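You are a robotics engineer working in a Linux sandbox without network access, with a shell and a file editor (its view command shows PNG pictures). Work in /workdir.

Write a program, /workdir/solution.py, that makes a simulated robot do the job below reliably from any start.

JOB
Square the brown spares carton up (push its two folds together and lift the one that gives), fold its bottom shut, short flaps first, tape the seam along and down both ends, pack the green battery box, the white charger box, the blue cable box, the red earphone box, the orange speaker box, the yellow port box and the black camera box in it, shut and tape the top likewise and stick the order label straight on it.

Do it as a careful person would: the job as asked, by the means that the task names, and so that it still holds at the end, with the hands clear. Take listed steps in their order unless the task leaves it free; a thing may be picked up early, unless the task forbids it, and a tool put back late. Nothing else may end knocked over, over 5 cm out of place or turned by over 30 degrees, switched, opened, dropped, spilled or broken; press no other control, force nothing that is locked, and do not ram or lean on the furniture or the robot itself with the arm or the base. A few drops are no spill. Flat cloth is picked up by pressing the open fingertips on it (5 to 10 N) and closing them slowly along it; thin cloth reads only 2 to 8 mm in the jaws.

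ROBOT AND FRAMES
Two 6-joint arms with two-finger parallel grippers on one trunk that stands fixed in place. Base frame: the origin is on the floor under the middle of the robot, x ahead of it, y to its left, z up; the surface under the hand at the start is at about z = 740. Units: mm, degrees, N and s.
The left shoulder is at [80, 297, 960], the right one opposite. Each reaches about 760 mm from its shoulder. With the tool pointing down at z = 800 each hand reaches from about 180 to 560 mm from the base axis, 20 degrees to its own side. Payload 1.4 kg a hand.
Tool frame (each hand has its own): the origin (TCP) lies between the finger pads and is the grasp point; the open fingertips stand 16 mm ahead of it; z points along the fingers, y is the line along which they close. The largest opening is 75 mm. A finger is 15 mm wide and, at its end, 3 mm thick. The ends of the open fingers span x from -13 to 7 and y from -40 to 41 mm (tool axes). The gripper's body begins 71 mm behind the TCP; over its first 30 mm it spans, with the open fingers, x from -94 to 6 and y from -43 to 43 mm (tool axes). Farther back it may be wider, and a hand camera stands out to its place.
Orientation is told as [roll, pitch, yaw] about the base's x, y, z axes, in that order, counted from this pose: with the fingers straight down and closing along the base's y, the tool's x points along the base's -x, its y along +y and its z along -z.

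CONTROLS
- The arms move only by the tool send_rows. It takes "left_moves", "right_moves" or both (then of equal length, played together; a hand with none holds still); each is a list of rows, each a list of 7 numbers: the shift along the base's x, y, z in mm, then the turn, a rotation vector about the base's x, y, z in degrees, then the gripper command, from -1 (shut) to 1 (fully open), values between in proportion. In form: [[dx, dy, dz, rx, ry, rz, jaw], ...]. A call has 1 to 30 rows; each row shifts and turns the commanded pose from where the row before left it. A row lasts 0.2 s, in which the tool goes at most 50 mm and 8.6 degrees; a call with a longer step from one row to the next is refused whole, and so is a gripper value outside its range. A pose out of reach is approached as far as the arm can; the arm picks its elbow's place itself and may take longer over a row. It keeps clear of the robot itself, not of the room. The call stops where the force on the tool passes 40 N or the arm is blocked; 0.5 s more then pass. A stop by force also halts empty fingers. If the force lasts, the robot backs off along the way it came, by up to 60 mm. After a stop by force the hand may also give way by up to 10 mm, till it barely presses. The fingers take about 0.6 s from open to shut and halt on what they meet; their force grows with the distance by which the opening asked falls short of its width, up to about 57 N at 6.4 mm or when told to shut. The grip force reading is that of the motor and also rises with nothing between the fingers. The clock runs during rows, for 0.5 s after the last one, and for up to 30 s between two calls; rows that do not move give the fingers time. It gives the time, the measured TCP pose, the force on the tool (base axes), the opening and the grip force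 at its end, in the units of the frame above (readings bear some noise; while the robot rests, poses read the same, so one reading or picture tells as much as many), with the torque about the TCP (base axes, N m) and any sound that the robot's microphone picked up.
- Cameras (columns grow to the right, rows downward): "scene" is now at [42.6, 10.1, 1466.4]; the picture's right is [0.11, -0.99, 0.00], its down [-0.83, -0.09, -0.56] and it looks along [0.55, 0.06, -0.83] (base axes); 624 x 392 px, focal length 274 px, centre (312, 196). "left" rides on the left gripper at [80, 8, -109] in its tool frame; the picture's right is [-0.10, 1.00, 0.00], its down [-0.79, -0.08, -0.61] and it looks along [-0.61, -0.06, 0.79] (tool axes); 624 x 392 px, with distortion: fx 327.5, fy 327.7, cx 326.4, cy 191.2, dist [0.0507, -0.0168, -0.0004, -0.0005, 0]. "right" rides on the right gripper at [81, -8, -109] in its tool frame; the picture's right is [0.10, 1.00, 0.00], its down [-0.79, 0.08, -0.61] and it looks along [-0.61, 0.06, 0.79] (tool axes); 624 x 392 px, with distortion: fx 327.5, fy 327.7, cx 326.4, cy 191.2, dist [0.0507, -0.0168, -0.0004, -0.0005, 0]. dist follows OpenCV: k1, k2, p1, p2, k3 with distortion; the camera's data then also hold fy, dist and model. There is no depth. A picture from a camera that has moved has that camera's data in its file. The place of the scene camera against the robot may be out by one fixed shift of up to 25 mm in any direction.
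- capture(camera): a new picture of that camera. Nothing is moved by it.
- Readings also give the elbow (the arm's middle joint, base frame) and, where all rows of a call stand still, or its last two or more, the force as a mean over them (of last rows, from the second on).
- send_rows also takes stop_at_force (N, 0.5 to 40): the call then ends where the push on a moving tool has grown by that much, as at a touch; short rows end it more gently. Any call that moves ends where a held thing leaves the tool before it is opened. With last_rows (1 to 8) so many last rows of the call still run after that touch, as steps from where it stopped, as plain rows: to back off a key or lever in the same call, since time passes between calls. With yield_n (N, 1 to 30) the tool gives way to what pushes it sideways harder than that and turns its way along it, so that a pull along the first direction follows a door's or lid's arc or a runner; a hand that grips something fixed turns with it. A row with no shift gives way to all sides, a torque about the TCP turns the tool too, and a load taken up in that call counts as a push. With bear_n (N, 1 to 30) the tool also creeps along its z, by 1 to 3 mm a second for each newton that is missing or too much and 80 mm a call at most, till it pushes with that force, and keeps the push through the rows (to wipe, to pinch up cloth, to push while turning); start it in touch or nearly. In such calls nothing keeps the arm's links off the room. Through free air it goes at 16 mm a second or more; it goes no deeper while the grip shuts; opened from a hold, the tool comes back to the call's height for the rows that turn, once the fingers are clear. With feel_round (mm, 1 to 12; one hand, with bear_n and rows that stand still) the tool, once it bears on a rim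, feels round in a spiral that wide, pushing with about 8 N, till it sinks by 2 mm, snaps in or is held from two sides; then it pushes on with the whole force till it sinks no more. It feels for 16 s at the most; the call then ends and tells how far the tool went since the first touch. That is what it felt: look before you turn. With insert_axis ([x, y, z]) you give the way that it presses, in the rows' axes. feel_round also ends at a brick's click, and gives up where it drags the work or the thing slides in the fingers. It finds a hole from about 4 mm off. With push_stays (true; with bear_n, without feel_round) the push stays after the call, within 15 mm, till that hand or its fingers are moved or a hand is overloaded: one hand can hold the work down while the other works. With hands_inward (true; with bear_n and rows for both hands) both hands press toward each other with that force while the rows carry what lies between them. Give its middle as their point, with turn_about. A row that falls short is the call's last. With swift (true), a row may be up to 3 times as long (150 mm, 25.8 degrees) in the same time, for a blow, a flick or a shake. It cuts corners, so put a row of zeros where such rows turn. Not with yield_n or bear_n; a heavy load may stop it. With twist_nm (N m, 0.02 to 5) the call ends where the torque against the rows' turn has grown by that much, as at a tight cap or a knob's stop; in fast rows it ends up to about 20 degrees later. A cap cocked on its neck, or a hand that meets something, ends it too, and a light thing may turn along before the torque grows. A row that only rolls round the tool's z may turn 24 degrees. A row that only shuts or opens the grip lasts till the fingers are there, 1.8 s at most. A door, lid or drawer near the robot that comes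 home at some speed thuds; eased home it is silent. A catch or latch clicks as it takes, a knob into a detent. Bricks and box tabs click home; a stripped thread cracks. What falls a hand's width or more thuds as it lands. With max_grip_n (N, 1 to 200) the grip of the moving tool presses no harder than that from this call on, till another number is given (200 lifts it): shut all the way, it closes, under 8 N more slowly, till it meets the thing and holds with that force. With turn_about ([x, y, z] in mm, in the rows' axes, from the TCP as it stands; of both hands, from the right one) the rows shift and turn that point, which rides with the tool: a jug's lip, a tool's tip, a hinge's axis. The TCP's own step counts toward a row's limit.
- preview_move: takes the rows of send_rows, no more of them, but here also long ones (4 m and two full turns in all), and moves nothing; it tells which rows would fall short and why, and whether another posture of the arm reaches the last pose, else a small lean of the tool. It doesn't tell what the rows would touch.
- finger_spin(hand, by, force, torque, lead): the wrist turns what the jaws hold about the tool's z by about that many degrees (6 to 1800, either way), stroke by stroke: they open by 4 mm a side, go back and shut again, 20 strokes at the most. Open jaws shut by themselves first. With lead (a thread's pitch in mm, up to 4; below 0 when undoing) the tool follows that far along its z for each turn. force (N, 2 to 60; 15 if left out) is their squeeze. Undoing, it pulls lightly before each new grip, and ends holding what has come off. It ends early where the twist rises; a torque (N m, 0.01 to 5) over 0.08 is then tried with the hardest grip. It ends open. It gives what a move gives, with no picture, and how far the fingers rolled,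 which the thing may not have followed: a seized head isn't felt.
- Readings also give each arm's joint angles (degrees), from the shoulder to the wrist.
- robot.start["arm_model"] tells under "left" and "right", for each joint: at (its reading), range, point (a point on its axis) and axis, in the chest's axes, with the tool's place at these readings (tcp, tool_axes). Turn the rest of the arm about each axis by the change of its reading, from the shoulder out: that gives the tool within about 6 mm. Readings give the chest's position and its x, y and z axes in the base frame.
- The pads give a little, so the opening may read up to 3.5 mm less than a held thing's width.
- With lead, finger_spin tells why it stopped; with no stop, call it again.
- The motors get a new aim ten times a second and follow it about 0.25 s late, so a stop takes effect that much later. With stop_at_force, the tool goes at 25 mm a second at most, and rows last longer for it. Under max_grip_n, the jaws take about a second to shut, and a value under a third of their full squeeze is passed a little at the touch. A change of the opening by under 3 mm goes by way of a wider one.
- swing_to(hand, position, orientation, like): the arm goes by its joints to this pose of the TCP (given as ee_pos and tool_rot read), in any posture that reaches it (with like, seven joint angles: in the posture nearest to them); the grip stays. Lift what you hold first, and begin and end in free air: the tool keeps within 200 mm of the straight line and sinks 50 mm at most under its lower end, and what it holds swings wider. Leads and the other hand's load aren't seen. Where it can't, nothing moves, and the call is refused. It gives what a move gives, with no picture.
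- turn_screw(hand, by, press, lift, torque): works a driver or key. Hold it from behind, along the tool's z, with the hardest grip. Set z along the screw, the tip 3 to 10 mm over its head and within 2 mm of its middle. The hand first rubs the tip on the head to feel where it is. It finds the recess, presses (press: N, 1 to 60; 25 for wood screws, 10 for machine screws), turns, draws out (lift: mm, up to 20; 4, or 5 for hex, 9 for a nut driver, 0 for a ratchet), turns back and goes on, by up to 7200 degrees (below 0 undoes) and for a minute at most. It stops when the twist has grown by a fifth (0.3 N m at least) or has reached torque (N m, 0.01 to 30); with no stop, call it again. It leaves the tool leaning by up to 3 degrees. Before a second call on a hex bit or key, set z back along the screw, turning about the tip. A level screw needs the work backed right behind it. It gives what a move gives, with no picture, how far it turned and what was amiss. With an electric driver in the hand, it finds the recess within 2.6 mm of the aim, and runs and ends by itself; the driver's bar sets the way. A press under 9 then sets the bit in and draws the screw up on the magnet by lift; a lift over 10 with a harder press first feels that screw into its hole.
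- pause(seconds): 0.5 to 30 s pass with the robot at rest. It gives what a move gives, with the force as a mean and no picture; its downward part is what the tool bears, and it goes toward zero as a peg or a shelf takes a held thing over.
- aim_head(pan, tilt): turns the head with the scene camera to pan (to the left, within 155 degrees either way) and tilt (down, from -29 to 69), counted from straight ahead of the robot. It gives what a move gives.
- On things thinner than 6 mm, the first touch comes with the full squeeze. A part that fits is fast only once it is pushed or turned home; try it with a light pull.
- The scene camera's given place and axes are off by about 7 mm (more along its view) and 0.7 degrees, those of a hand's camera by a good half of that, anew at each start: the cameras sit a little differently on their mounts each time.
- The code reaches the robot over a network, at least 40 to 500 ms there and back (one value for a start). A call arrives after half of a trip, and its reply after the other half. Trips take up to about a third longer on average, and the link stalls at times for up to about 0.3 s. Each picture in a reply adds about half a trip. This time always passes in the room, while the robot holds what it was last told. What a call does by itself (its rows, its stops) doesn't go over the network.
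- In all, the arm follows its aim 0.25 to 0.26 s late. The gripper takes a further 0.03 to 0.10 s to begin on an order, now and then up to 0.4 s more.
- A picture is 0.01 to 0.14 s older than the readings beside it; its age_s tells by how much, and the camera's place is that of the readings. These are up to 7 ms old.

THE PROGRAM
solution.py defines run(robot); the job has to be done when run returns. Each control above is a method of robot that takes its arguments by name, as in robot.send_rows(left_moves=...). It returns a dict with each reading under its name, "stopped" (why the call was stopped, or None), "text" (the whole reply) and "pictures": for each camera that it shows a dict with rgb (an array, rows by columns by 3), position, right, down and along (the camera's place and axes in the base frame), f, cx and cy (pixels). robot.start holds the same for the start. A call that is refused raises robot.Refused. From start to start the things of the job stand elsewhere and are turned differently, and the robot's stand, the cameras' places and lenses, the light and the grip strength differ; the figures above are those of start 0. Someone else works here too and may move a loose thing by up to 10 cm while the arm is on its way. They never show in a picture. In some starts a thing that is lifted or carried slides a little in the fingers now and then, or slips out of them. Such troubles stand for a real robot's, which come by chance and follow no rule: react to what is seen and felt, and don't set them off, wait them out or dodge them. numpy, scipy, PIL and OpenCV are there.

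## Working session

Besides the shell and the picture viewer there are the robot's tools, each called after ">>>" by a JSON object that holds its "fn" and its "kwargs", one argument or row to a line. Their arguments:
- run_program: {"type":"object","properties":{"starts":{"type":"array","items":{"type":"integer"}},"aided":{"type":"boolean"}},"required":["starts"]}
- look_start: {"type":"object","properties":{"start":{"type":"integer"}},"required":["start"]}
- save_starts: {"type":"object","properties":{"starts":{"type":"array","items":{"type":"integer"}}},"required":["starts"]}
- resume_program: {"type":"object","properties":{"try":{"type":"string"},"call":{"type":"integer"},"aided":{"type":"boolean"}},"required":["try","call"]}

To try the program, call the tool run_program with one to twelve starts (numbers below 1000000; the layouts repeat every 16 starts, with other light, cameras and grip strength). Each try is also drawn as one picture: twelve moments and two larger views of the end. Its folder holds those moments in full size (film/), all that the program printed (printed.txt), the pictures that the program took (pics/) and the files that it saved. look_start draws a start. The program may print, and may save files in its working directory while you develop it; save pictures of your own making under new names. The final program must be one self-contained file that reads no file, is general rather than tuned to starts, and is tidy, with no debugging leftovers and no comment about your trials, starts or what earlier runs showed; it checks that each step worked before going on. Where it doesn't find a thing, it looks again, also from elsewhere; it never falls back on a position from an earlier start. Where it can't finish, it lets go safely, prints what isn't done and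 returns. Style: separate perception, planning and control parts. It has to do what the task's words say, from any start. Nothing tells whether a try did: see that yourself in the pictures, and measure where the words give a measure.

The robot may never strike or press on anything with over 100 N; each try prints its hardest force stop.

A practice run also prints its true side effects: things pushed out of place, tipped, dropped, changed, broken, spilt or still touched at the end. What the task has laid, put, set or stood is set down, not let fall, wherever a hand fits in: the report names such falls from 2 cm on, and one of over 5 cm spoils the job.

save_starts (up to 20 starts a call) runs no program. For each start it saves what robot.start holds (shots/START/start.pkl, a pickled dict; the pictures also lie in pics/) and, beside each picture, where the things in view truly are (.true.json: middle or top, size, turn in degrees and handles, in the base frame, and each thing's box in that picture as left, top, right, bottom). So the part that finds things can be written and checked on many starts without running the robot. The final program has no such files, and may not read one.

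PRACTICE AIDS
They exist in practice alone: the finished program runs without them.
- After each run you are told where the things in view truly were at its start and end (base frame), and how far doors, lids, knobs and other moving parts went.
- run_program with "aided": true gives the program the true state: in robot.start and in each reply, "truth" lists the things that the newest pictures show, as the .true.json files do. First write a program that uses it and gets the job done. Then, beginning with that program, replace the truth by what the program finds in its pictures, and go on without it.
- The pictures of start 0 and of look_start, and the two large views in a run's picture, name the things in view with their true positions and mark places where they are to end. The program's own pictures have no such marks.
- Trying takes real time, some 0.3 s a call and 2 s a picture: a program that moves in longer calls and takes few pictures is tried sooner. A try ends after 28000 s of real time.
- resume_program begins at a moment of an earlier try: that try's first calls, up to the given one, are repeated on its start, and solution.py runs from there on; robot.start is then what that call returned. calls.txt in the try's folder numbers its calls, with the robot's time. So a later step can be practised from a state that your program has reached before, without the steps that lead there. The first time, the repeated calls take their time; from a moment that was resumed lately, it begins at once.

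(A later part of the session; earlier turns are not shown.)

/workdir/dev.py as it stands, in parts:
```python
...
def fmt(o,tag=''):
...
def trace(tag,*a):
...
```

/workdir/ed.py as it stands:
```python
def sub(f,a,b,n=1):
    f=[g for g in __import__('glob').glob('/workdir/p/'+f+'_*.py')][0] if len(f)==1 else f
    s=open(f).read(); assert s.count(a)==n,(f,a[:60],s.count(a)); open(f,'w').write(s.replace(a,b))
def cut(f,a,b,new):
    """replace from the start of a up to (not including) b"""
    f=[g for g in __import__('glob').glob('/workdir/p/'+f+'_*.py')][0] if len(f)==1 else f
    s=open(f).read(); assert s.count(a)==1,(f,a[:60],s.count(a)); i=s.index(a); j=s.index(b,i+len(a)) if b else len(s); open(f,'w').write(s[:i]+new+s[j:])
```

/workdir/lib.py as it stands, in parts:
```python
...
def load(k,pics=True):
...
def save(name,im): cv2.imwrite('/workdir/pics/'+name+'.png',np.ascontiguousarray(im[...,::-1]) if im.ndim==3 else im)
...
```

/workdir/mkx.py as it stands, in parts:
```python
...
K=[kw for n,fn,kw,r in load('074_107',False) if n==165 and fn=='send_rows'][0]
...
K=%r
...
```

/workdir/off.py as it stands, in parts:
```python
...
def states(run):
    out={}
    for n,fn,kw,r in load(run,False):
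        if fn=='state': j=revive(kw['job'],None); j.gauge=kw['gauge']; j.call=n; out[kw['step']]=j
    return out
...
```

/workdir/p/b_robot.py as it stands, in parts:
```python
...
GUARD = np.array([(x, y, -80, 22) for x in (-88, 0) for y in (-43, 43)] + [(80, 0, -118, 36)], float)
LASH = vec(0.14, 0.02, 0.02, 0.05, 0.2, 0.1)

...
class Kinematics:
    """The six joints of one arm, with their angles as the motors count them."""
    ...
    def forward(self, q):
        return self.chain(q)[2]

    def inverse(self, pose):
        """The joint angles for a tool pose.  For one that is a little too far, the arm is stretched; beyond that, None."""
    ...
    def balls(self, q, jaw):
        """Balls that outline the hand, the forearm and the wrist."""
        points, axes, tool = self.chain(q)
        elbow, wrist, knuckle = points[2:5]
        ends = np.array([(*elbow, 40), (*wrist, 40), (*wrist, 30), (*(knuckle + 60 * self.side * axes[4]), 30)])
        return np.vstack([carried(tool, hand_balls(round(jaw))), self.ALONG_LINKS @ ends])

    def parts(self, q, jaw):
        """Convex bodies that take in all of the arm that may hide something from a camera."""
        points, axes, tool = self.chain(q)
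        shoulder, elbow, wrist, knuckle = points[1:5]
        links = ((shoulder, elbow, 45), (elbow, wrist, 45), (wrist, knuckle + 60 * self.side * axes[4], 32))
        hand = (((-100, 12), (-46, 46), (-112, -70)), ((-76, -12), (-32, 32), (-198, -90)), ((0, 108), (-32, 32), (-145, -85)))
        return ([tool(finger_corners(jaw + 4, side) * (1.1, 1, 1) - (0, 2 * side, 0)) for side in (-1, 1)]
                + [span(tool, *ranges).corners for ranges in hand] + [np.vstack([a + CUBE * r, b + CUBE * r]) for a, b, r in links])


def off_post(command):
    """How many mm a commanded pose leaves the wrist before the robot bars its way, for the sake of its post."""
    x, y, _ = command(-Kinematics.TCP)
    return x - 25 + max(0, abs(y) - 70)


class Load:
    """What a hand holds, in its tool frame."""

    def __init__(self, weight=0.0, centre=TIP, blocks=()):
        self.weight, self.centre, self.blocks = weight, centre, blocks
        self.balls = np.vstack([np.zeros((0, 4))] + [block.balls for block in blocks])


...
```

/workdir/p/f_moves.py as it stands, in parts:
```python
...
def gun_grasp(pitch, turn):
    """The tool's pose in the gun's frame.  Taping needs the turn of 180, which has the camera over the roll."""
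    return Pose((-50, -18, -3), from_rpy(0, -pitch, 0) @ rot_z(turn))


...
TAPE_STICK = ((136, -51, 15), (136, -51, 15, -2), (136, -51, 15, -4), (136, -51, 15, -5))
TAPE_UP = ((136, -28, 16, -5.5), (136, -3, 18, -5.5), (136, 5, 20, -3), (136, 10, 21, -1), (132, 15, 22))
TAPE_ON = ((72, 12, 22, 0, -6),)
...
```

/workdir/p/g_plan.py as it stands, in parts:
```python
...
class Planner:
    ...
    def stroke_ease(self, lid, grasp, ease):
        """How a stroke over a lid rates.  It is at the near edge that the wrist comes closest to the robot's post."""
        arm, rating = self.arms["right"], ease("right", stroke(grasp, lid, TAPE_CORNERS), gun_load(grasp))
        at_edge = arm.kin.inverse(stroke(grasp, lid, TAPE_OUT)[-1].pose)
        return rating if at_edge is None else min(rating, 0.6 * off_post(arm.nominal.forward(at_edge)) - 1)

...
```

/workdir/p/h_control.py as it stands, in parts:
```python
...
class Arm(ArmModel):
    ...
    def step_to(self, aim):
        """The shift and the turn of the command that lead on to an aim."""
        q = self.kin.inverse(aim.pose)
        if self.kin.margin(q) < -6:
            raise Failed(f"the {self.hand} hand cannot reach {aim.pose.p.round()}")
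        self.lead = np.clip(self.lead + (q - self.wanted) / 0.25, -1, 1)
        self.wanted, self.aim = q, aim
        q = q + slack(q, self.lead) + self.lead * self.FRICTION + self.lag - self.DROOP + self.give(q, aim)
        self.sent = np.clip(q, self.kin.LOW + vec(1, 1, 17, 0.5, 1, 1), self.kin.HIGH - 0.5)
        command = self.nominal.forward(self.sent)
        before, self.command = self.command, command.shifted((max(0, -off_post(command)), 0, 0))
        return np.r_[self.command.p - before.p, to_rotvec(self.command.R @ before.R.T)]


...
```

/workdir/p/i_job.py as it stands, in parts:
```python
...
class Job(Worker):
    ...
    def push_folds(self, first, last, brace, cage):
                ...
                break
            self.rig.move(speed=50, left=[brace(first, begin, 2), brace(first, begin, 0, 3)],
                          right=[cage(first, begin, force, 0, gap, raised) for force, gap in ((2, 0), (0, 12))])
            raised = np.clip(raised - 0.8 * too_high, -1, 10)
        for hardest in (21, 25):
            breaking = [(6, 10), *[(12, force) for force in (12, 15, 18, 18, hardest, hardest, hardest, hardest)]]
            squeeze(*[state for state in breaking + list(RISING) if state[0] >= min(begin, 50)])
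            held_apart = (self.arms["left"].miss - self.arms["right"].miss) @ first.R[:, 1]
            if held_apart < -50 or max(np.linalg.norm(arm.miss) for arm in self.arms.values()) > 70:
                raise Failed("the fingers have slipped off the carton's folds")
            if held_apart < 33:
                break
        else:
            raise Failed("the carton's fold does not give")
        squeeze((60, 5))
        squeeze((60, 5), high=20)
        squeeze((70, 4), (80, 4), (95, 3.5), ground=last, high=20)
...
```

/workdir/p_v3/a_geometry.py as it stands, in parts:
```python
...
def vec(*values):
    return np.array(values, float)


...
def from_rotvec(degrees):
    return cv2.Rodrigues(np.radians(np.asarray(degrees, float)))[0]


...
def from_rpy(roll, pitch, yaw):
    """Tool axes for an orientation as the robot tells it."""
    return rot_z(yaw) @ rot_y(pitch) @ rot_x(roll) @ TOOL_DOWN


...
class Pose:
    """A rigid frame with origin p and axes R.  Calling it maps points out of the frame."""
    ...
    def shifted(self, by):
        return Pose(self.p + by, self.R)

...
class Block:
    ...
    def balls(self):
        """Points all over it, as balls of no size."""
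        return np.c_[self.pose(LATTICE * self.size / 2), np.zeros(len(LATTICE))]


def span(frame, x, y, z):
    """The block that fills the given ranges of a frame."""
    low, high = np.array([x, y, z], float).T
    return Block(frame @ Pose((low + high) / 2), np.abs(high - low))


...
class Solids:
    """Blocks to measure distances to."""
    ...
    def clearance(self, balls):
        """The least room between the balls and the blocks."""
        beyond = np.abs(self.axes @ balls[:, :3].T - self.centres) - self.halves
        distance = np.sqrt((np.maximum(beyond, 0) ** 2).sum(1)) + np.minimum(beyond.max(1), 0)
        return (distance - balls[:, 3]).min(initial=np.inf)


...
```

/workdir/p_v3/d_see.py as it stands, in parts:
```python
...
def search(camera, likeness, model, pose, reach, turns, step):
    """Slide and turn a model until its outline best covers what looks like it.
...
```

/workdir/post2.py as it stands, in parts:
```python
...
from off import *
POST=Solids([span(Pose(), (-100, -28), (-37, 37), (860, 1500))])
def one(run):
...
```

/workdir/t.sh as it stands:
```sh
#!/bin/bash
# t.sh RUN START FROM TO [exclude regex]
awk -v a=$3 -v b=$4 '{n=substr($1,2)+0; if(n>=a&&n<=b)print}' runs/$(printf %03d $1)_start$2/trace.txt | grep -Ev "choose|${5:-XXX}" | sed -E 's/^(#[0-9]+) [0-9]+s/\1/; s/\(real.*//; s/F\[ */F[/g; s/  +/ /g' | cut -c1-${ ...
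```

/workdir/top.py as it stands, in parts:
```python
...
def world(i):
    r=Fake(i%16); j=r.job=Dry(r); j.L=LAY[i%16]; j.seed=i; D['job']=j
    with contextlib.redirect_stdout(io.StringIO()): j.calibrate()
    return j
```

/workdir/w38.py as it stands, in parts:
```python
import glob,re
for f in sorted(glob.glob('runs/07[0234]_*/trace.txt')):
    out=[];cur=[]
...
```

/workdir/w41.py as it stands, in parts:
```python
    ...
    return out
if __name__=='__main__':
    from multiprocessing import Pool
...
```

```bash
cd /workdir && cat > w42.py <<'E'
import sys
from off import *
g=gun_grasp(20,180)
for a in sys.argv[1:]:
    run,cs=a.split(':'); cs=list(map(int,cs.split(','))); j=states(run)[7]; lid=j.world.carton.lid; K=Kinematics('right'); kin=j.arms['right'].kin
    for n,fn,kw,r in load(run,False):
        if fn=='start': C=Pose(r['right_ee_pos'],from_rpy(*r['right_tool_rot']))
        if fn=='swing_to' and kw['hand']=='right': C=Pose(kw['position'],from_rpy(*kw['orientation']))
        if fn!='send_rows': continue
        for row in kw.get('right_moves',[]): C=Pose(C.p+row[:3],from_rotvec(np.array(row[3:6]))@C.R)
        M=Pose(r['right_ee_pos'],from_rpy(*r['right_tool_rot']))
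        if n in cs:
            q=np.delete(r['right_joint angles'],2)
            print(run,n,len(kw['right_moves']),'roller',fmt((lid.inv()@kin.forward(q)@g.inv())(Gun.ROLLER)),'q',fmt(q),'dq',np.round(K.inverse(C)-q,1),'gap',np.round(C.gap(M),1),fmt(C.p-M.p),'F',r['right_wrist_force'],bool(r['stopped']))
        if r['stopped'] or 'right hand out of reach' in r['text']: C=M
E
OMP_NUM_THREADS=1 timeout 200 python3 w42.py 074_107:162,163,164,165,207,249,290,291,292,293 074_98:138,139,140,141,142 071_75:0
```

```text
074_107 162 12 roller [147,5,-52] q [23,9,101,-2,64,-22] dq [ 0.  -3.4  0.1 -7.3  0.5 -0.1] gap [56.6 10.7] [3,0,57] F [8.0, 3.2, -1.5] False
074_107 163 7 roller [132,4,-51] q [24,7,103,-4,66,-20] dq [ 1.7 -2.9  0.2 -1.  -7.4  6.1] gap [51.7 10.4] [-33,28,28] F [9.9, -1.2, -3.5] False
074_107 164 4 roller [132,-2,-35] q [24,6,99,2,66,-21] dq [ 2.5 -3.1 -2.2  0.7 -7.1  5.1] gap [63.6 10.5] [-36,31,42] F [5.1, -4.5, -8.3] False
074_107 165 9 roller [127,-2,10] q [30,3,95,9,74,-26] dq [-0.3 -2.9 -2.2 -6.2  0.2 -2.7] gap [69.2 12.4] [2,-4,69] F [0.3, -1.6, -1.4] True
074_107 207 9 roller [131,-7,4] q [29,2,97,8,73,-26] dq [ 0.5 -3.5 -3.  -5.2  0.5 -2.1] gap [75.3 12.5] [-3,0,75] F [0.2, -0.7, -2.6] True
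074_107 249 9 roller [127,-9,4] q [30,2,97,8,73,-26] dq [ 0.6 -3.2 -3.2 -5.5  0.8 -2.2] gap [74.8 12.7] [-2,1,75] F [0.2, -0.9, -0.5] True
074_107 290 4 roller [124,-4,-35] q [25,5,101,1,66,-22] dq [ 2.6 -3.3 -2.2  1.1 -6.5  5.3] gap [63.7 10.1] [-37,30,42] F [5.9, -3.8, -8.5] False
074_107 291 9 roller [123,-1,15] q [30,1,97,7,72,-26] dq [ 0.4 -3.  -2.4 -4.8  1.3 -2.4] gap [64.3 11.1] [-1,-2,64] F [1.9, 0.5, -5.6] False
074_107 292 2 roller [118,-2,17] q [31,0,98,7,74,-26] dq [ 0.4 -2.8 -0.4 -6.9  0.8 -0.5] gap [53.1 10.1] [-1,1,53] F [7.2, 3.1, 0.3] False
074_107 293 1 roller [110,-3,15] q [32,-1,98,7,75,-25] dq [ 0.3 -2.6 -1.  -5.8  0.7 -0.5] gap [52.7  9.5] [0,-1,53] F [4.9, 3.7, 1.0] False
074_98 138 12 roller [147,6,-54] q [20,23,83,7,57,-29] dq [ 0.1 -3.9  0.1 -6.7  0.7 -0.1] gap [60.5 10.7] [4,1,60] F [8.6, 2.9, -2.2] False
074_98 139 7 roller [128,5,-57] q [22,21,86,6,59,-26] dq [ 1.8 -3.9  0.7  0.1 -6.6  5.9] gap [54.9  9.3] [-36,26,32] F [13.3, 0.0, -2.0] False
074_98 140 4 roller [127,1,-37] q [22,21,82,11,59,-27] dq [ 2.3 -4.  -1.3  1.9 -6.7  4.7] gap [65.3  9.3] [-40,29,43] F [5.3, -3.7, -7.8] False
074_98 141 9 roller [132,3,11] q [26,16,80,15,65,-32] dq [ 0.4 -3.7 -0.2 -5.3  0.9 -2.4] gap [56.2 10.5] [-1,-1,56] F [6.9, 2.8, -0.5] False
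074_98 142 2 roller [128,5,13] q [26,15,82,14,66,-32] dq [ 0.4 -3.7 -0.  -6.9  0.7 -0.6] gap [60.1 10.8] [-1,1,60] F [8.2, 2.8, -0.4] FalseTraceback (most recent call last):
  File "/workdir/w42.py", line 5, in <module>
    run,cs=a.split(':'); cs=list(map(int,cs.split(','))); j=states(run)[7]; lid=j.world.carton.lid; K=Kinematics('right'); kin=j.arms['right'].kin
                                                            ~~~~~~^^^^^
  File "/workdir/off.py", line 18, in states
    for n,fn,kw,r in load(run,False):
                     ~~~~^^^^^^^^^^^
  File "/workdir/lib.py", line 8, in load
    with open(rundir(k)+'/log.pkl','rb') as f:
              ~~~~~~^^^
  File "/workdir/lib.py", line 5, in rundir
    return sorted(glob.glob(f'/workdir/runs/{int(k[0]):03d}_'+('start'+k[1] if len(k)>1 else '*')))[0]
           ~~~~~~~~~~~~~~~~~~~~~~~~~~~~~~~~~~~~~~~~~~~~~~~~~~~~~~~~~~~~~~~~~~~~~~~~~~~~~~~~~~~~~~~~^^^
IndexError: list index out of range
```

```bash
cd /workdir && cat > w43.py <<'E'
import sys,glob,re
from off import *
def one(run):
    K=Kinematics('right'); out=[]; T={}
    for l in open('runs/'+run.replace('_','_start')+'/trace.txt'):
        m=re.match(r'#(\d+) \d+s (\w+ ?[a-z]*)',l)
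        if m: T.setdefault(int(m[1]),m[2])
    for n,fn,kw,r in load(run,False):
        if fn=='start': C=Pose(r['right_ee_pos'],from_rpy(*r['right_tool_rot']))
        if fn=='swing_to' and kw['hand']=='right': C=Pose(kw['position'],from_rpy(*kw['orientation']))
        if fn!='send_rows': continue
        for row in kw.get('right_moves',[]): C=Pose(C.p+row[:3],from_rotvec(np.array(row[3:6]))@C.R)
        M=Pose(r['right_ee_pos'],from_rpy(*r['right_tool_rot']))
        g=C.gap(M)
        if g[0]>58 and 'right_moves' in kw: out.append((T.get(n) or 'before '+T.get(n+1,'')+' after '+T.get(n-1,''),round(g[0]),round(g[1],1),bool(r['stopped'])))
        if r['stopped'] or 'right hand out of reach' in r['text']: C=M
    return out
if __name__=='__main__':
    from multiprocessing import Pool
    import collections
    R=[p.split('/')[1].replace('start','') for p in sorted(glob.glob('runs/'+sys.argv[1]))]
    D=collections.defaultdict(list)
    for o in sum(Pool(2).map(one,R),[]): D[o[0]].append(o[1:])
    for k,v in D.items(): print(k,len(v),sorted(v,reverse=True)[:6])
E
OMP_NUM_THREADS=1 timeout 500 python3 w43.py '07[2-4]_*' | sed 's/False/-/g;s/True/BLK/g' | cut -c1-200
```

```text
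before overbent  after squeezed  27 [(80, 15.8, -), (79, 15.6, -), (77, 15.8, -), (76, 15.9, -), (76, 15.6, -), (75, 15.8, -)]
long  78 [(91, 16.2, -), (89, 16.1, -), (86, 16.0, -), (85, 14.7, -), (84, 15.8, -), (84, 15.7, -)]
before stroke up after stroke stuck 38 [(68, 10.3, -), (68, 8.9, -), (67, 9.8, -), (67, 9.4, -), (66, 9.8, -), (65, 9.7, -)]
edge  43 [(62, 11.1, -), (61, 11.3, -), (61, 11.1, -), (60, 11.1, -), (60, 11.1, -), (60, 11.0, -)]
before stroke near after  35 [(69, 13.3, -), (69, 13.0, -), (68, 13.3, -), (68, 13.1, -), (68, 12.9, -), (67, 13.4, -)]
stroke near 28 [(66, 11.7, -), (63, 11.1, -), (62, 11.1, -), (62, 10.9, -), (61, 11.1, -), (61, 11.1, -)]
before  after  10 [(103, 5.6, -), (103, 5.5, -), (101, 5.1, -), (101, 5.1, -), (100, 5.8, -), (96, 4.8, -)]
stroke up 6 [(69, 11.5, -), (64, 11.2, -), (64, 11.1, -), (62, 12.2, -), (62, 10.9, -), (61, 11.8, -)]
pressed  1 [(70, 8.7, -)]
squeezed  1 [(64, 13.4, -)]
failed the 5 [(489, 41.6, -), (84, 6.7, -), (78, 6.6, -), (68, 6.8, -), (61, 7.1, -)]
before failed stopped after stroke stuck 4 [(68, 10.3, -), (65, 10.3, -), (65, 9.9, -), (64, 10.5, -)]
failed stopped 4 [(79, 13.5, BLK), (75, 12.7, BLK), (75, 12.5, BLK), (69, 12.4, BLK)]
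before failed the after  1 [(103, 5.5, -)]
end real 1 [(101, 5.1, -)]
```

```bash
cd /workdir && grep -E " long |held|failed" runs/074_start97/trace.txt | head -20 | cut -c1-150; echo; grep -E " long |held" runs/074_start98/trace.txt | head -18 | cut -c1-150; python3 - <<'E'
import glob,re,collections,numpy as np
D=collections.defaultdict(list)
for f in glob.glob('/workdir/runs/07[0-4]_*/trace.txt'):
    last=None
    for l in open(f):
        m=re.search(r' long (\d+) L\(miss\[(.*?)\] F\[(.*?)\].*R\(miss\[(.*?)\] F\[(.*?)\]',l)
        if m:
            a=int(m[1]); a=last+1 if a==90 and last and last>=90 else a; last=a
            v=[np.array(re.findall(r'-?[\d.]+',x),float) for x in m.groups()[1:]]
            D[a].append([np.linalg.norm(x) for x in v])
for a in sorted(D): print(a,len(D[a]),*[np.round(np.percentile(np.array(D[a])[:,i],(5,50,95,100)),1) for i in range(4)])
E
```

```text
#141 312s long 8 L(miss[-1,1,-6] F[-2.2 -3.5 -0.4] w0.0) R(miss[0,-2,-1] F[ 2.9  5.3 -2.2] w0.0)
#142 313s long 20 L(miss[4,10,-4] F[-1.7 -5.9 -2.7] w0.0) R(miss[-2,-5,-1] F[ 3.4  6.6 -4. ] w0.0)
#143 314s long 35 L(miss[6,13,0] F[-1.2 -8.1 -5.7] w0.0) R(miss[-1,-3,-4] F[ 3.   5.6 -4.2] w0.0)
#144 315s long 50 L(miss[11,18,-7] F[-3.  -7.7 -6.2] w0.0) R(miss[-5,-9,-12] F[ 3.1  6.1 -5.6] w0.0)
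#145 316s long 65 L(miss[-4,19,-24] F[-3.5 -3.7 -2.8] w0.0) R(miss[-7,-11,-15] F[ 1.7  3.6 -4.1] w0.0)
#146 317s long 80 L(miss[-15,22,-35] F[-0.8 -1.9 -0. ] w0.0) R(miss[-2,-7,-6] F[ 0.9  2.5 -3.4] w0.0)
#147 318s long 90 L(miss[-6,18,-22] F[-0.2 -1.7  1.6] w0.0) R(miss[1,-3,1] F[ 0.3  1.1 -2.4] w0.0)
#149 323s held L(miss[-38,35,-53] F[-0.3 -0.9 -2.9] w38.2)
#152 327s failed the gun has moved
#163 349s failed the carton is not to be seen as it should be
#173 364s failed the carton is not to be seen as it should be
#183 378s failed the carton is not to be seen as it should be

#120 260s long 8 L(miss[2,3,-4] F[-2.1 -4.1 -0.5] w0.0) R(miss[0,-1,-2] F[1.4 2.6 0.7] w0.0)
#121 261s long 20 L(miss[6,10,-3] F[-2.3 -6.2 -2.6] w0.0) R(miss[-2,-3,-2] F[ 2.8  5.  -2.4] w0.0)
#122 262s long 35 L(miss[6,8,-2] F[-3.  -6.1 -4. ] w0.0) R(miss[-2,-3,-3] F[ 2.5  4.4 -2.9] w0.0)
#123 263s long 50 L(miss[6,6,-4] F[-3.2 -4.8 -5.1] w0.0) R(miss[0,-1,-1] F[ 1.8  3.3 -3.9] w0.0)
#124 264s long 65 L(miss[5,4,-4] F[-3.1 -2.4 -5.2] w0.0) R(miss[1,1,-1] F[ 0.2  0.8 -4.3] w0.0)
#125 265s long 80 L(miss[6,6,-6] F[-1.8 -1.4 -5.9] w0.0) R(miss[3,2,1] F[-0.8 -1.  -4.3] w0.0)
#126 266s long 90 L(miss[5,7,4] F[ 1.2 -3.3 -9.3] w0.0) R(miss[4,2,3] F[-1.2 -1.5 -4.7] w0.0)
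#128 271s held L(miss[4,-4,7] F[  1.1  -0.2 -13.8] w38.1)
#233 484s !! stopped in row 1 (left hand): the held thing left the tool; the commanded pose is now the measured one
#233 484s failed stopped in row 1 (left hand): the held thing left the tool; the commanded pose is now the measured one
#411 829s long 8 L(miss[-1,5,-4] F[-1.6 -4.9 -1.2] w0.0) R(miss[-1,-2,-1] F[ 2.1  3.7 -0.5] w0.0)
#412 830s long 20 L(miss[4,12,-2] F[-1.4 -7.7 -4.6] w0.0) R(miss[-2,-2,-1] F[ 2.6  4.3 -1.7] w0.0)
#413 831s long 35 L(miss[6,13,-1] F[-2.1 -8.3 -6.2] w0.0) R(miss[-2,-1,-3] F[ 2.3  3.6 -2.3] w0.0)
#414 832s long 50 L(miss[6,11,0] F[-2.3 -7.8 -8.6] w0.0) R(miss[1,1,0] F[ 1.4  2.2 -3.2] w0.0)
#415 833s long 65 L(miss[4,7,-9] F[-3.6 -3.8 -7.5] w0.0) R(miss[2,3,3] F[ 0.5  0.5 -3.5] w0.0)
#416 834s long 80 L(miss[6,10,-7] F[-1.8 -2.7 -8.2] w0.0) R(miss[4,6,7] F[-0.8 -1.6 -4.4] w0.0)
#417 835s long 90 L(miss[5,12,2] F[  1.4  -5.1 -12.4] w0.0) R(miss[7,8,9] F[-2.  -3.3 -5.1] w0.0)
#419 840s held L(miss[5,-4,6] F[ -0.2   0.1 -12.3] w37.5)
8 87 [1.4 3.7 6.9 8.9] [3.9 4.4 5.5 6.4] [1.4 3.  5.2 6.4] [2.4 3.7 6.7 8.6]
20 87 [ 8.1 10.  13.4 15. ] [6.  7.2 8.8 9.8] [2.6 4.9 7.  8.2] [ 4.4  7.  11.4 12.1]
35 87 [ 7.3 10.3 14.4 18.3] [ 7.   8.4 10.7 12.1] [1.4 3.7 5.9 7.3] [ 4.3  6.2 10.  12.8]
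50 90 [ 4.6  7.5 11.7 22.2] [ 5.1  7.6  9.8 12. ] [ 1.   2.6  6.7 15.8] [ 3.   6.2  9.9 12.5]
65 95 [ 4.3  7.2 12.1 30.9] [3.4 6.5 8.8 9.2] [ 1.   4.1  9.5 19.9] [ 1.8  5.4  8.5 12.1]
80 104 [ 5.2  8.9 13.6 44. ] [3.4 5.7 7.9 9.3] [ 2.   6.7 13.4 16.3] [ 2.2  5.3  8.5 10.8]
90 104 [ 4.6  7.8 13.5 29.1] [ 5.2  8.5 11.8 13.5] [ 2.2  4.9 12.3 14.5] [ 2.3  5.7  9.  10.2]
91 1 [11.6 11.6 11.6 11.6] [11.2 11.2 11.2 11.2] [12.8 12.8 12.8 12.8] [6.7 6.7 6.7 6.7]
```

```bash
cd /workdir && ./t.sh 74 97 96 153 | cut -c1-260 | head -40; ls runs/074_start97/pics | sed -n 1,200p | awk -F_ '$1>=128 && $1<=160' | tr '\n' ' '; ls runs | tail -5
```

```text
#96 carried L(miss[0,-2,9] F[0.7 -7.4 -1.4] w0.0) R(miss[-4,1,5] F[0.4 6.9 0.1] w0.0)
#101 carton 3 0.80 0.74 [430,-22,876] h-92 Z[0,0,-1] a93 f[3,-1,-1,2] TRUE e[0,0,-1] r[0,0,-1] a92 
#101 == 5 fold the short flaps of the bottom 
#103 check 0.75 0.75 [436,-22,876] h-92 Z[0,0,-1] a93 f[3,-1,-1,2] TRUE e[6,-1,-1] r[0,0,-1] a92 
#104 overbent L(miss[1,0,1] F[0. 2.4 -2. ] w0.0) R(miss[-2,-1,1] F[0.6 -2.1 -3. ] w0.0)
#110 carton 3 0.84 0.70 [432,-24,876] h-92 Z[0,0,-1] a92 f[90,90,0,0] TRUE e[1,-2,-1] r[0,0,-1] a91 lb91 rb91
#110 == 6 turn the bottom's seam to the gun 
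#114 flap L(miss[-1,2,-3] F[-0.1 0. 0.4] w2.4)
#120 carton 3 0.80 0.65 [442,-22,876] h-29 Z[0,0,-1] a87 f[90,90,0,0] TRUE e[1,-2,-1] r[0,0,0] a87 lb91 rb90
#120 == 7 shut and tape the bottom 
#121 gun 1 0.82 0.93 0.85 [500,-403,769]/6(?)
#124 gun 2 0.70 0.82 0.90 [500,-404,769]/6(e2,4,0/2)
#125 over R(miss[0,-3,1] F[0.6 0.4 -0.8] w48.0)
#127 took R(miss[-1,-3,0] F[0.1 0.5 -0.3] w21.9) (22)
#131 lowered R(miss[3,-4,2] F[0.2 0.7 -1.2] w21.9)
#132 put (0 0 0) R(miss[-1,-1,1] F[0.3 0.2 -0.5] w21.9)
#137 gun 1 0.75 0.97 0.85 [459,-323,769]/69(?)
#137 taping 11 0.34 21 (38 -32)
#139 check 0.77 0.77 [442,-22,876] h-29 Z[0,0,-1] a87 f[90,90,0,0] TRUE e[1,-2,-1] r[0,0,0] a87 lb91 rb90
#141 long 8 L(miss[-1,1,-6] F[-2.2 -3.5 -0.4] w0.0) R(miss[0,-2,-1] F[2.9 5.3 -2.2] w0.0)
#142 long 20 L(miss[4,10,-4] F[-1.7 -5.9 -2.7] w0.0) R(miss[-2,-5,-1] F[3.4 6.6 -4. ] w0.0)
#143 long 35 L(miss[6,13,0] F[-1.2 -8.1 -5.7] w0.0) R(miss[-1,-3,-4] F[3. 5.6 -4.2] w0.0)
#144 long 50 L(miss[11,18,-7] F[-3. -7.7 -6.2] w0.0) R(miss[-5,-9,-12] F[3.1 6.1 -5.6] w0.0)
#145 long 65 L(miss[-4,19,-24] F[-3.5 -3.7 -2.8] w0.0) R(miss[-7,-11,-15] F[1.7 3.6 -4.1] w0.0)
#146 long 80 L(miss[-15,22,-35] F[-0.8 -1.9 -0. ] w0.0) R(miss[-2,-7,-6] F[0.9 2.5 -3.4] w0.0)
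#147 long 90 L(miss[-6,18,-22] F[-0.2 -1.7 1.6] w0.0) R(miss[1,-3,1] F[0.3 1.1 -2.4] w0.0)
#149 held L(miss[-38,35,-53] F[-0.3 -0.9 -2.9] w38.2)
#152 gun 2 0.23 0.08 0.48 [460,-350,769]/62(e-12,32,0/13)
#152 failed the gun has moved
132_scene.json 132_scene.png 133_left.json 133_left.png 134_right.json 134_right.png 143_scene.json 143_scene.png 144_left.json 144_left.png 145_right.json 145_right.png 146_scene.json 146_scene.png 148_scene.json 148_scene.png 149_right.json 149_right.png 074_start97
074_start98
074_start99
075_start107
076_start107
```

```bash
cd /workdir && ls runs/074_start97/film runs/074_start97/pics | tr '\n' ' ' | cut -c1-300; ls runs/074_start97/pics/*.png | tail -12 | xargs -n1 basename | tr '\n' ' '; python3 - <<'E'
from PIL import Image
d='/workdir/runs/074_start97/pics/'
im=[Image.open(d+n+'.png') for n in ('143_scene','144_left','145_right','149_right')]
W=Image.new('RGB',(1248,784))
for i,x in enumerate(im): W.paste(x,(624*(i%2),392*(i//2)))
W.save('/workdir/x_a.png')
E
```

```text
runs/074_start97/film: 00_0s.png 01_37s.png 02_74s.png 03_81s.png 04_116s.png 05_158s.png 06_225s.png 07_274s.png 08_328s.png 09_364s.png 10_402s.png 11_427s.png  runs/074_start97/pics: 000_left.json 000_left.png 000_right.json 000_right.png 000_scene.json 000_scene.png 004_scene.json 004_scene.png 
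191_right.png 199_scene.png 200_left.png 201_right.png 209_scene.png 210_left.png 211_right.png 219_scene.png 221_right.png 223_scene.png 224_right.png 238_scene.png 
```

```bash
cd /workdir && cat v.py | head -30; cat mk.py | head -40
```

```text
# usage: v.py run cols scale items...   item: callno | callno:crop(x0,y0,x1,y1) | all | scene | hands ; scene pictures are cropped by default
import sys; from lib import *
C=caps(load(sys.argv[1])); cols=int(sys.argv[2]); sc=float(sys.argv[3]); ims=[]; scrop=(130,40,530,300)
for it in sys.argv[4:]:
    if it.startswith('c='): scrop=tuple(map(int,it[2:].split(','))); continue
    k,*cr=it.split(':')
    if '-' in k: a,b=map(int,k.split('-')); sel=[c for c in C if a<=c[0]<=b]
    else: sel=[c for c in C if c[0]>0 and (k=='all' or c[1]==k or (k=='hands' and c[1]!='scene')) or str(c[0])==k]
    for n,c,cam,r in sel:
        im=cam.rgb; box=tuple(map(int,cr[0].split(','))) if cr else scrop if c=='scene' else None
        if box: im=im[box[1]:box[3],box[0]:box[2]]
        f=sc*min(624/im.shape[1],392/im.shape[0]); im=cv2.resize(im,None,fx=f,fy=f,interpolation=cv2.INTER_CUBIC if f>1 else cv2.INTER_AREA)
        im=(255*(im/255.)**0.75).astype(np.uint8)
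        cv2.putText(im,f'{n} {c}',(3,14),0,0.5,(255,255,0),1); ims.append(im)
save('o',tile(ims,cols)); print([(c[0],c[1][0]) for c in C] if not ims else len(ims))
# mk.py final | mk.py [last=N] [from=RUN:STEP] [snap=tag:cam+cam,...] [extra=file] [skip=a,b]
import sys,glob,re,pickle,os
from lib import load
A=dict(a.split('=',1) if '=' in a else (a,1) for a in sys.argv[1:])
s=''.join(open(f).read() for f in sorted(glob.glob('/workdir/p/[a-z]_*.py')))
if 'final' in A:
    s=''.join(l for l in s.splitlines(True) if not re.search(r'(?<![\w.])trace\(',l))
else:
    first=0
    if 'from' in A:
        run,first=A['from'].split(':'); first=int(first)
        n,kw=[(n,kw) for n,fn,kw,r in load(run,False) if fn=='state' and kw['step']==first][0]
        s+='\nN0=%d\nSTATE=%r\n'%(n,pickle.dumps(kw)); print('resume at call',n)
    snap={k:v.split('+') for k,v in (e.split(':') for e in A['snap'].split(','))} if 'snap' in A else {}
    s+='\nFIRST=%d;LAST=%s;SNAP=%r;SKIP=(%s);LIMIT=%s\n'%(first,A.get('last',99),snap,A.get('skip','-1')+',',A.get('limit',3600))+open('/workdir/dev.py').read()
    if 'extra' in A: s+=open(A['extra']).read()
compile(s,'solution.py','exec'); open('/workdir/solution.py','w').write(s); os.system('date')
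```

```bash
cd /workdir && OMP_NUM_THREADS=1 timeout 100 python3 v.py 074_97 3 0.8 118-120 139 151 152
```

```text
6
```

View /workdir/o.png

```text
The path /workdir/o.png does not exist. Please provide a valid path.
```

```bash
cd /workdir && grep -n "def save" -A3 lib.py
```

```text
28:def save(name,im): cv2.imwrite('/workdir/pics/'+name+'.png',np.ascontiguousarray(im[...,::-1]) if im.ndim==3 else im)
29-def tile(ims,cols):
30-    h=max(i.shape[0] for i in ims);w=max(i.shape[1] for i in ims);rows=(len(ims)+cols-1)//cols
31-    M=np.zeros((rows*h,cols*w,3),np.uint8)
```

View /workdir/pics/o.png

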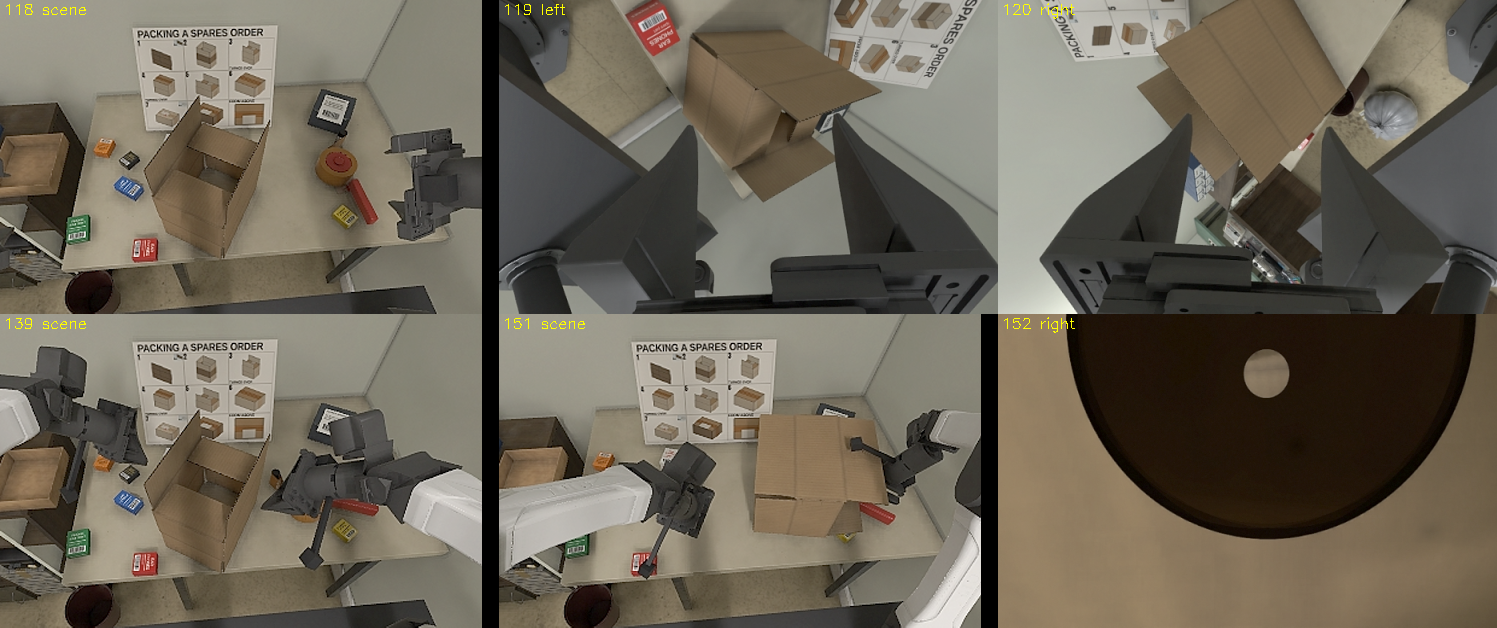

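```bash
cd /workdir && rm -rf p_v4 && cp -r p p_v4 && sed -n '/^class Solids/,/^def between/p' p/a_geometry.py && cat > e1.py <<'E'
from ed import *
cut('b','def off_post(command):','class Load:','')
sub('b','''LASH = vec(''','''POST = span(Pose(), (-100, -28), (-37, 37), (860, 1500))
LASH = vec(''')
sub('b','''    def parts(self, q, jaw):''','''    def off_post(self, q):
        """How many mm a commanded posture has left before the robot bars its way, for the sake of its post."""
        return Solids([POST]).clearance(self.balls(q, 0)) - 17

    def parts(self, q, jaw):''')
sub('b','(*elbow, 40)','(*elbow, 52)')
sub('c','span(Pose(), (-100, -28), (-37, 37), (860, 1500))','POST')
sub('g','off_post(arm.nominal.forward(at_edge))','arm.nominal.off_post(at_edge)')
sub('h','''        command = self.nominal.forward(self.sent)
        before, self.command = self.command, command.shifted((max(0, -off_post(command)), 0, 0))
''','''        before, self.command = self.command, self.nominal.forward(self.sent).shifted((max(0, -self.nominal.off_post(self.sent)), 0, 0))
''')
sub('f','(136, 10, 21, -1), (132, 15, 22))','(136, 10, 21, -1), *[(132, 15, 22)] * 3, (125, 14, 22))')
sub('i','held_apart < -50','held_apart < -35')
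E
PYTHONPATH=. python3 e1.py && python3 mk.py from=074_97:7 snap=long:scene+left,held:scene last=7 limit=600
```

```text
class Solids:
    """Blocks to measure distances to."""

    def __init__(self, blocks):
        self.axes = np.array([block.pose.R.T for block in blocks]).reshape(-1, 3, 3)
        self.centres = np.array([block.pose.p @ block.pose.R for block in blocks]).reshape(-1, 3, 1)
        self.halves = np.array([block.size / 2 for block in blocks]).reshape(-1, 3, 1)

    def clearance(self, balls):
        """The least room between the balls and the blocks."""
        beyond = np.abs(self.axes @ balls[:, :3].T - self.centres) - self.halves
        distance = np.sqrt((np.maximum(beyond, 0) ** 2).sum(1)) + np.minimum(beyond.max(1), 0)
        return (distance - balls[:, 3]).min(initial=np.inf)


def between(a, b):
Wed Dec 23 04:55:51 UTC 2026
resume at call 120
```

>>> {"fn": "resume_program", "kwargs": {
  "try": "074_start97",
  "call": 120,
  "aided": true
}}

```text
start 97: the program ran to its end; ended at 395 s after 85 calls; force stops 0; side effects: none; picture: runs/077_start97/film.png
truly, at the start (base frame, mm): brown spares carton middle [481.0, -13.0, 742.0], turned -78.0 degrees; green battery box middle [421.0, 178.0, 749.0], turned -148.0 degrees; brown spares carton inside top [437.0, -22.0, 828.0], turned -78.0 degrees; white charger box middle [668.0, 93.0, 757.0], turned -106.0 degrees; blue cable box middle [521.0, 216.0, 752.0], turned -36.0 degrees; red earphone box middle [330.0, 151.0, 754.0], turned 172.0 degrees; orange speaker box middle [680.0, 304.0, 753.0], turned 73.0 degrees; yellow port box middle [378.0, -378.0, 750.0], turned -55.0 degrees; black camera box middle [624.0, 223.0, 751.0], turned -133.0 degrees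; order label middle [728.0, -431.0, 815.0], turned -120.0 degrees; brown spares carton back bottom flap middle [425.0, -199.0, 752.0], turned to 0.0 degrees (shut 90.0, open 0.0); brown spares carton front bottom flap middle [389.0, -33.0, 742.0], turned to 0.0 degrees (shut 90.0, open 0.0); brown spares carton left bottom flap middle [385.0, 3.0, 749.0], turned to 0.0 degrees (shut 90.0, open 0.0); brown spares carton back wall middle [517.0, -179.0, 752.0], turned to 178.0 degrees (shut 90.0, open 0.0); brown spares carton left wall middle [473.0, 22.0, 749.0], turned to 2.0 degrees (shut 90.0, open 0.0); open hand-over box middle [610.0, 500.0, 782.0], turned 0.0 degrees
truly, at the end (base frame, mm): brown spares carton middle [495.0, -247.0, 779.0], turned 3.0 degrees; green battery box middle [403.0, 340.0, 749.0], turned -83.0 degrees; white charger box middle [668.0, 93.0, 757.0], turned -106.0 degrees; blue cable box middle [521.0, 216.0, 752.0], turned -36.0 degrees; red earphone box middle [327.0, 159.0, 754.0], turned 178.0 degrees; orange speaker box middle [680.0, 304.0, 753.0], turned 73.0 degrees; yellow port box middle [378.0, -378.0, 750.0], turned -55.0 degrees; black camera box middle [624.0, 223.0, 751.0], turned -133.0 degrees; order label middle [728.0, -431.0, 815.0], turned -120.0 degrees; brown spares carton back bottom flap middle [503.0, -286.0, 969.0], turned to 5.6 degrees (shut 90.0, open 0.0); brown spares carton left wall middle [375.0, -227.0, 862.0], turned to 87.7 degrees (shut 90.0, open 0.0); brown spares carton left bottom flap middle [420.0, -270.0, 875.0], turned to 89.3 degrees (shut 90.0, open 0.0); brown spares carton back wall middle [499.0, -195.0, 945.0], turned to 92.3 degrees (shut 90.0, open 0.0); brown spares carton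 left top flap middle [371.0, -141.0, 836.0], turned to -0.2 degrees (shut 90.0, open 0.0); brown spares carton back top flap middle [495.0, -106.0, 918.0], turned to -0.8 degrees (shut 90.0, open 0.0); brown spares carton front bottom flap middle [498.0, -322.0, 828.0], turned to 34.2 degrees (shut 90.0, open 0.0)
truly, parts that move: brown spares carton back bottom flap turns from 90 (shut) to 0 (open) degrees: 0 at the start, 0 to 22.6 on the way, 5.6 at the end; brown spares carton front bottom flap turns from 90 (shut) to 0 (open) degrees: 0 at the start, -0.5 to 85.7 on the way, 34.2 at the end; brown spares carton left bottom flap turns from 90 (shut) to 0 (open) degrees: 0 at the start, 0 to 149.3 on the way, 89.3 at the end; brown spares carton back wall turns from 90 (shut) to 0 (open) degrees: 178 at the start, 45 to 178 on the way, 92.3 at the end; brown spares carton left wall turns from 90 (shut) to 0 (open) degrees: 2 at the start, 2 to 135 on the way, 87.7 at the end; brown spares carton left top flap turns from 90 (shut) to 0 (open) degrees: 0 at the start, -0.2 to 0 on the way, -0.2 at the end; brown spares carton front top flap turns from 90 (shut) to 0 (open) degrees: 0 at the start, 0 to 10.7 on the way, 1.8 at the end; brown spares carton back top flap turns from 90 (shut) to 0 (open) degrees: 0 at the start, -2.4 to 0.1 on the way, -0.8 at the end
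Drawing back, as the gun has moved.
Drawing back, as the carton is not to be seen as it should be.
Drawing back, as the carton is not to be seen as it should be.
Drawing back, as the carton is not to be seen as it should be.
Stopped at step 8, as the carton is not to be seen as it should be.
#205 394s end real 109 cpu 8
```

```bash
cd /workdir && grep -E " long |held|failed" runs/077_start97/trace.txt | head -12 | cut -c1-150; OMP_NUM_THREADS=1 timeout 100 python3 v.py 077_97 4 0.7 c=220,70,470,250 139 141-165 
```

```text
#141 311s long 8 L(miss[-2,2,-7] F[-1.9 -3.6  0.1] w0.0) R(miss[-1,-2,-2] F[ 3.1  5.6 -2.3] w0.0)
#144 313s long 20 L(miss[3,10,-5] F[-1.3 -6.2 -2.8] w0.0) R(miss[-3,-4,-2] F[ 3.5  6.4 -3.4] w0.0)
#147 314s long 35 L(miss[5,12,0] F[-1.3 -7.6 -5.3] w0.0) R(miss[-2,-3,-3] F[ 3.4  6.1 -4.6] w0.0)
#150 316s long 50 L(miss[10,19,-8] F[-3.  -7.6 -6. ] w0.0) R(miss[-5,-9,-13] F[ 2.8  5.7 -5.2] w0.0)
#153 317s long 65 L(miss[-1,20,-18] F[-2.8 -4.8 -4.2] w0.0) R(miss[-8,-12,-17] F[ 2.   4.4 -4.7] w0.0)
#156 319s long 80 L(miss[-17,22,-37] F[-0.7 -1.6 -0.1] w0.0) R(miss[-1,-4,-3] F[ 0.4  1.2 -1.9] w0.0)
#159 320s long 90 L(miss[-7,17,-25] F[-0.7 -0.8  2.5] w0.0) R(miss[3,-1,2] F[-0.4  0.1 -1.7] w0.0)
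#163 326s held L(miss[-39,35,-54] F[-0.3 -0.9 -2.8] w37.9)
#167 330s failed the gun has moved
#178 352s failed the carton is not to be seen as it should be
#188 366s failed the carton is not to be seen as it should be
#198 380s failed the carton is not to be seen as it should be
16
```

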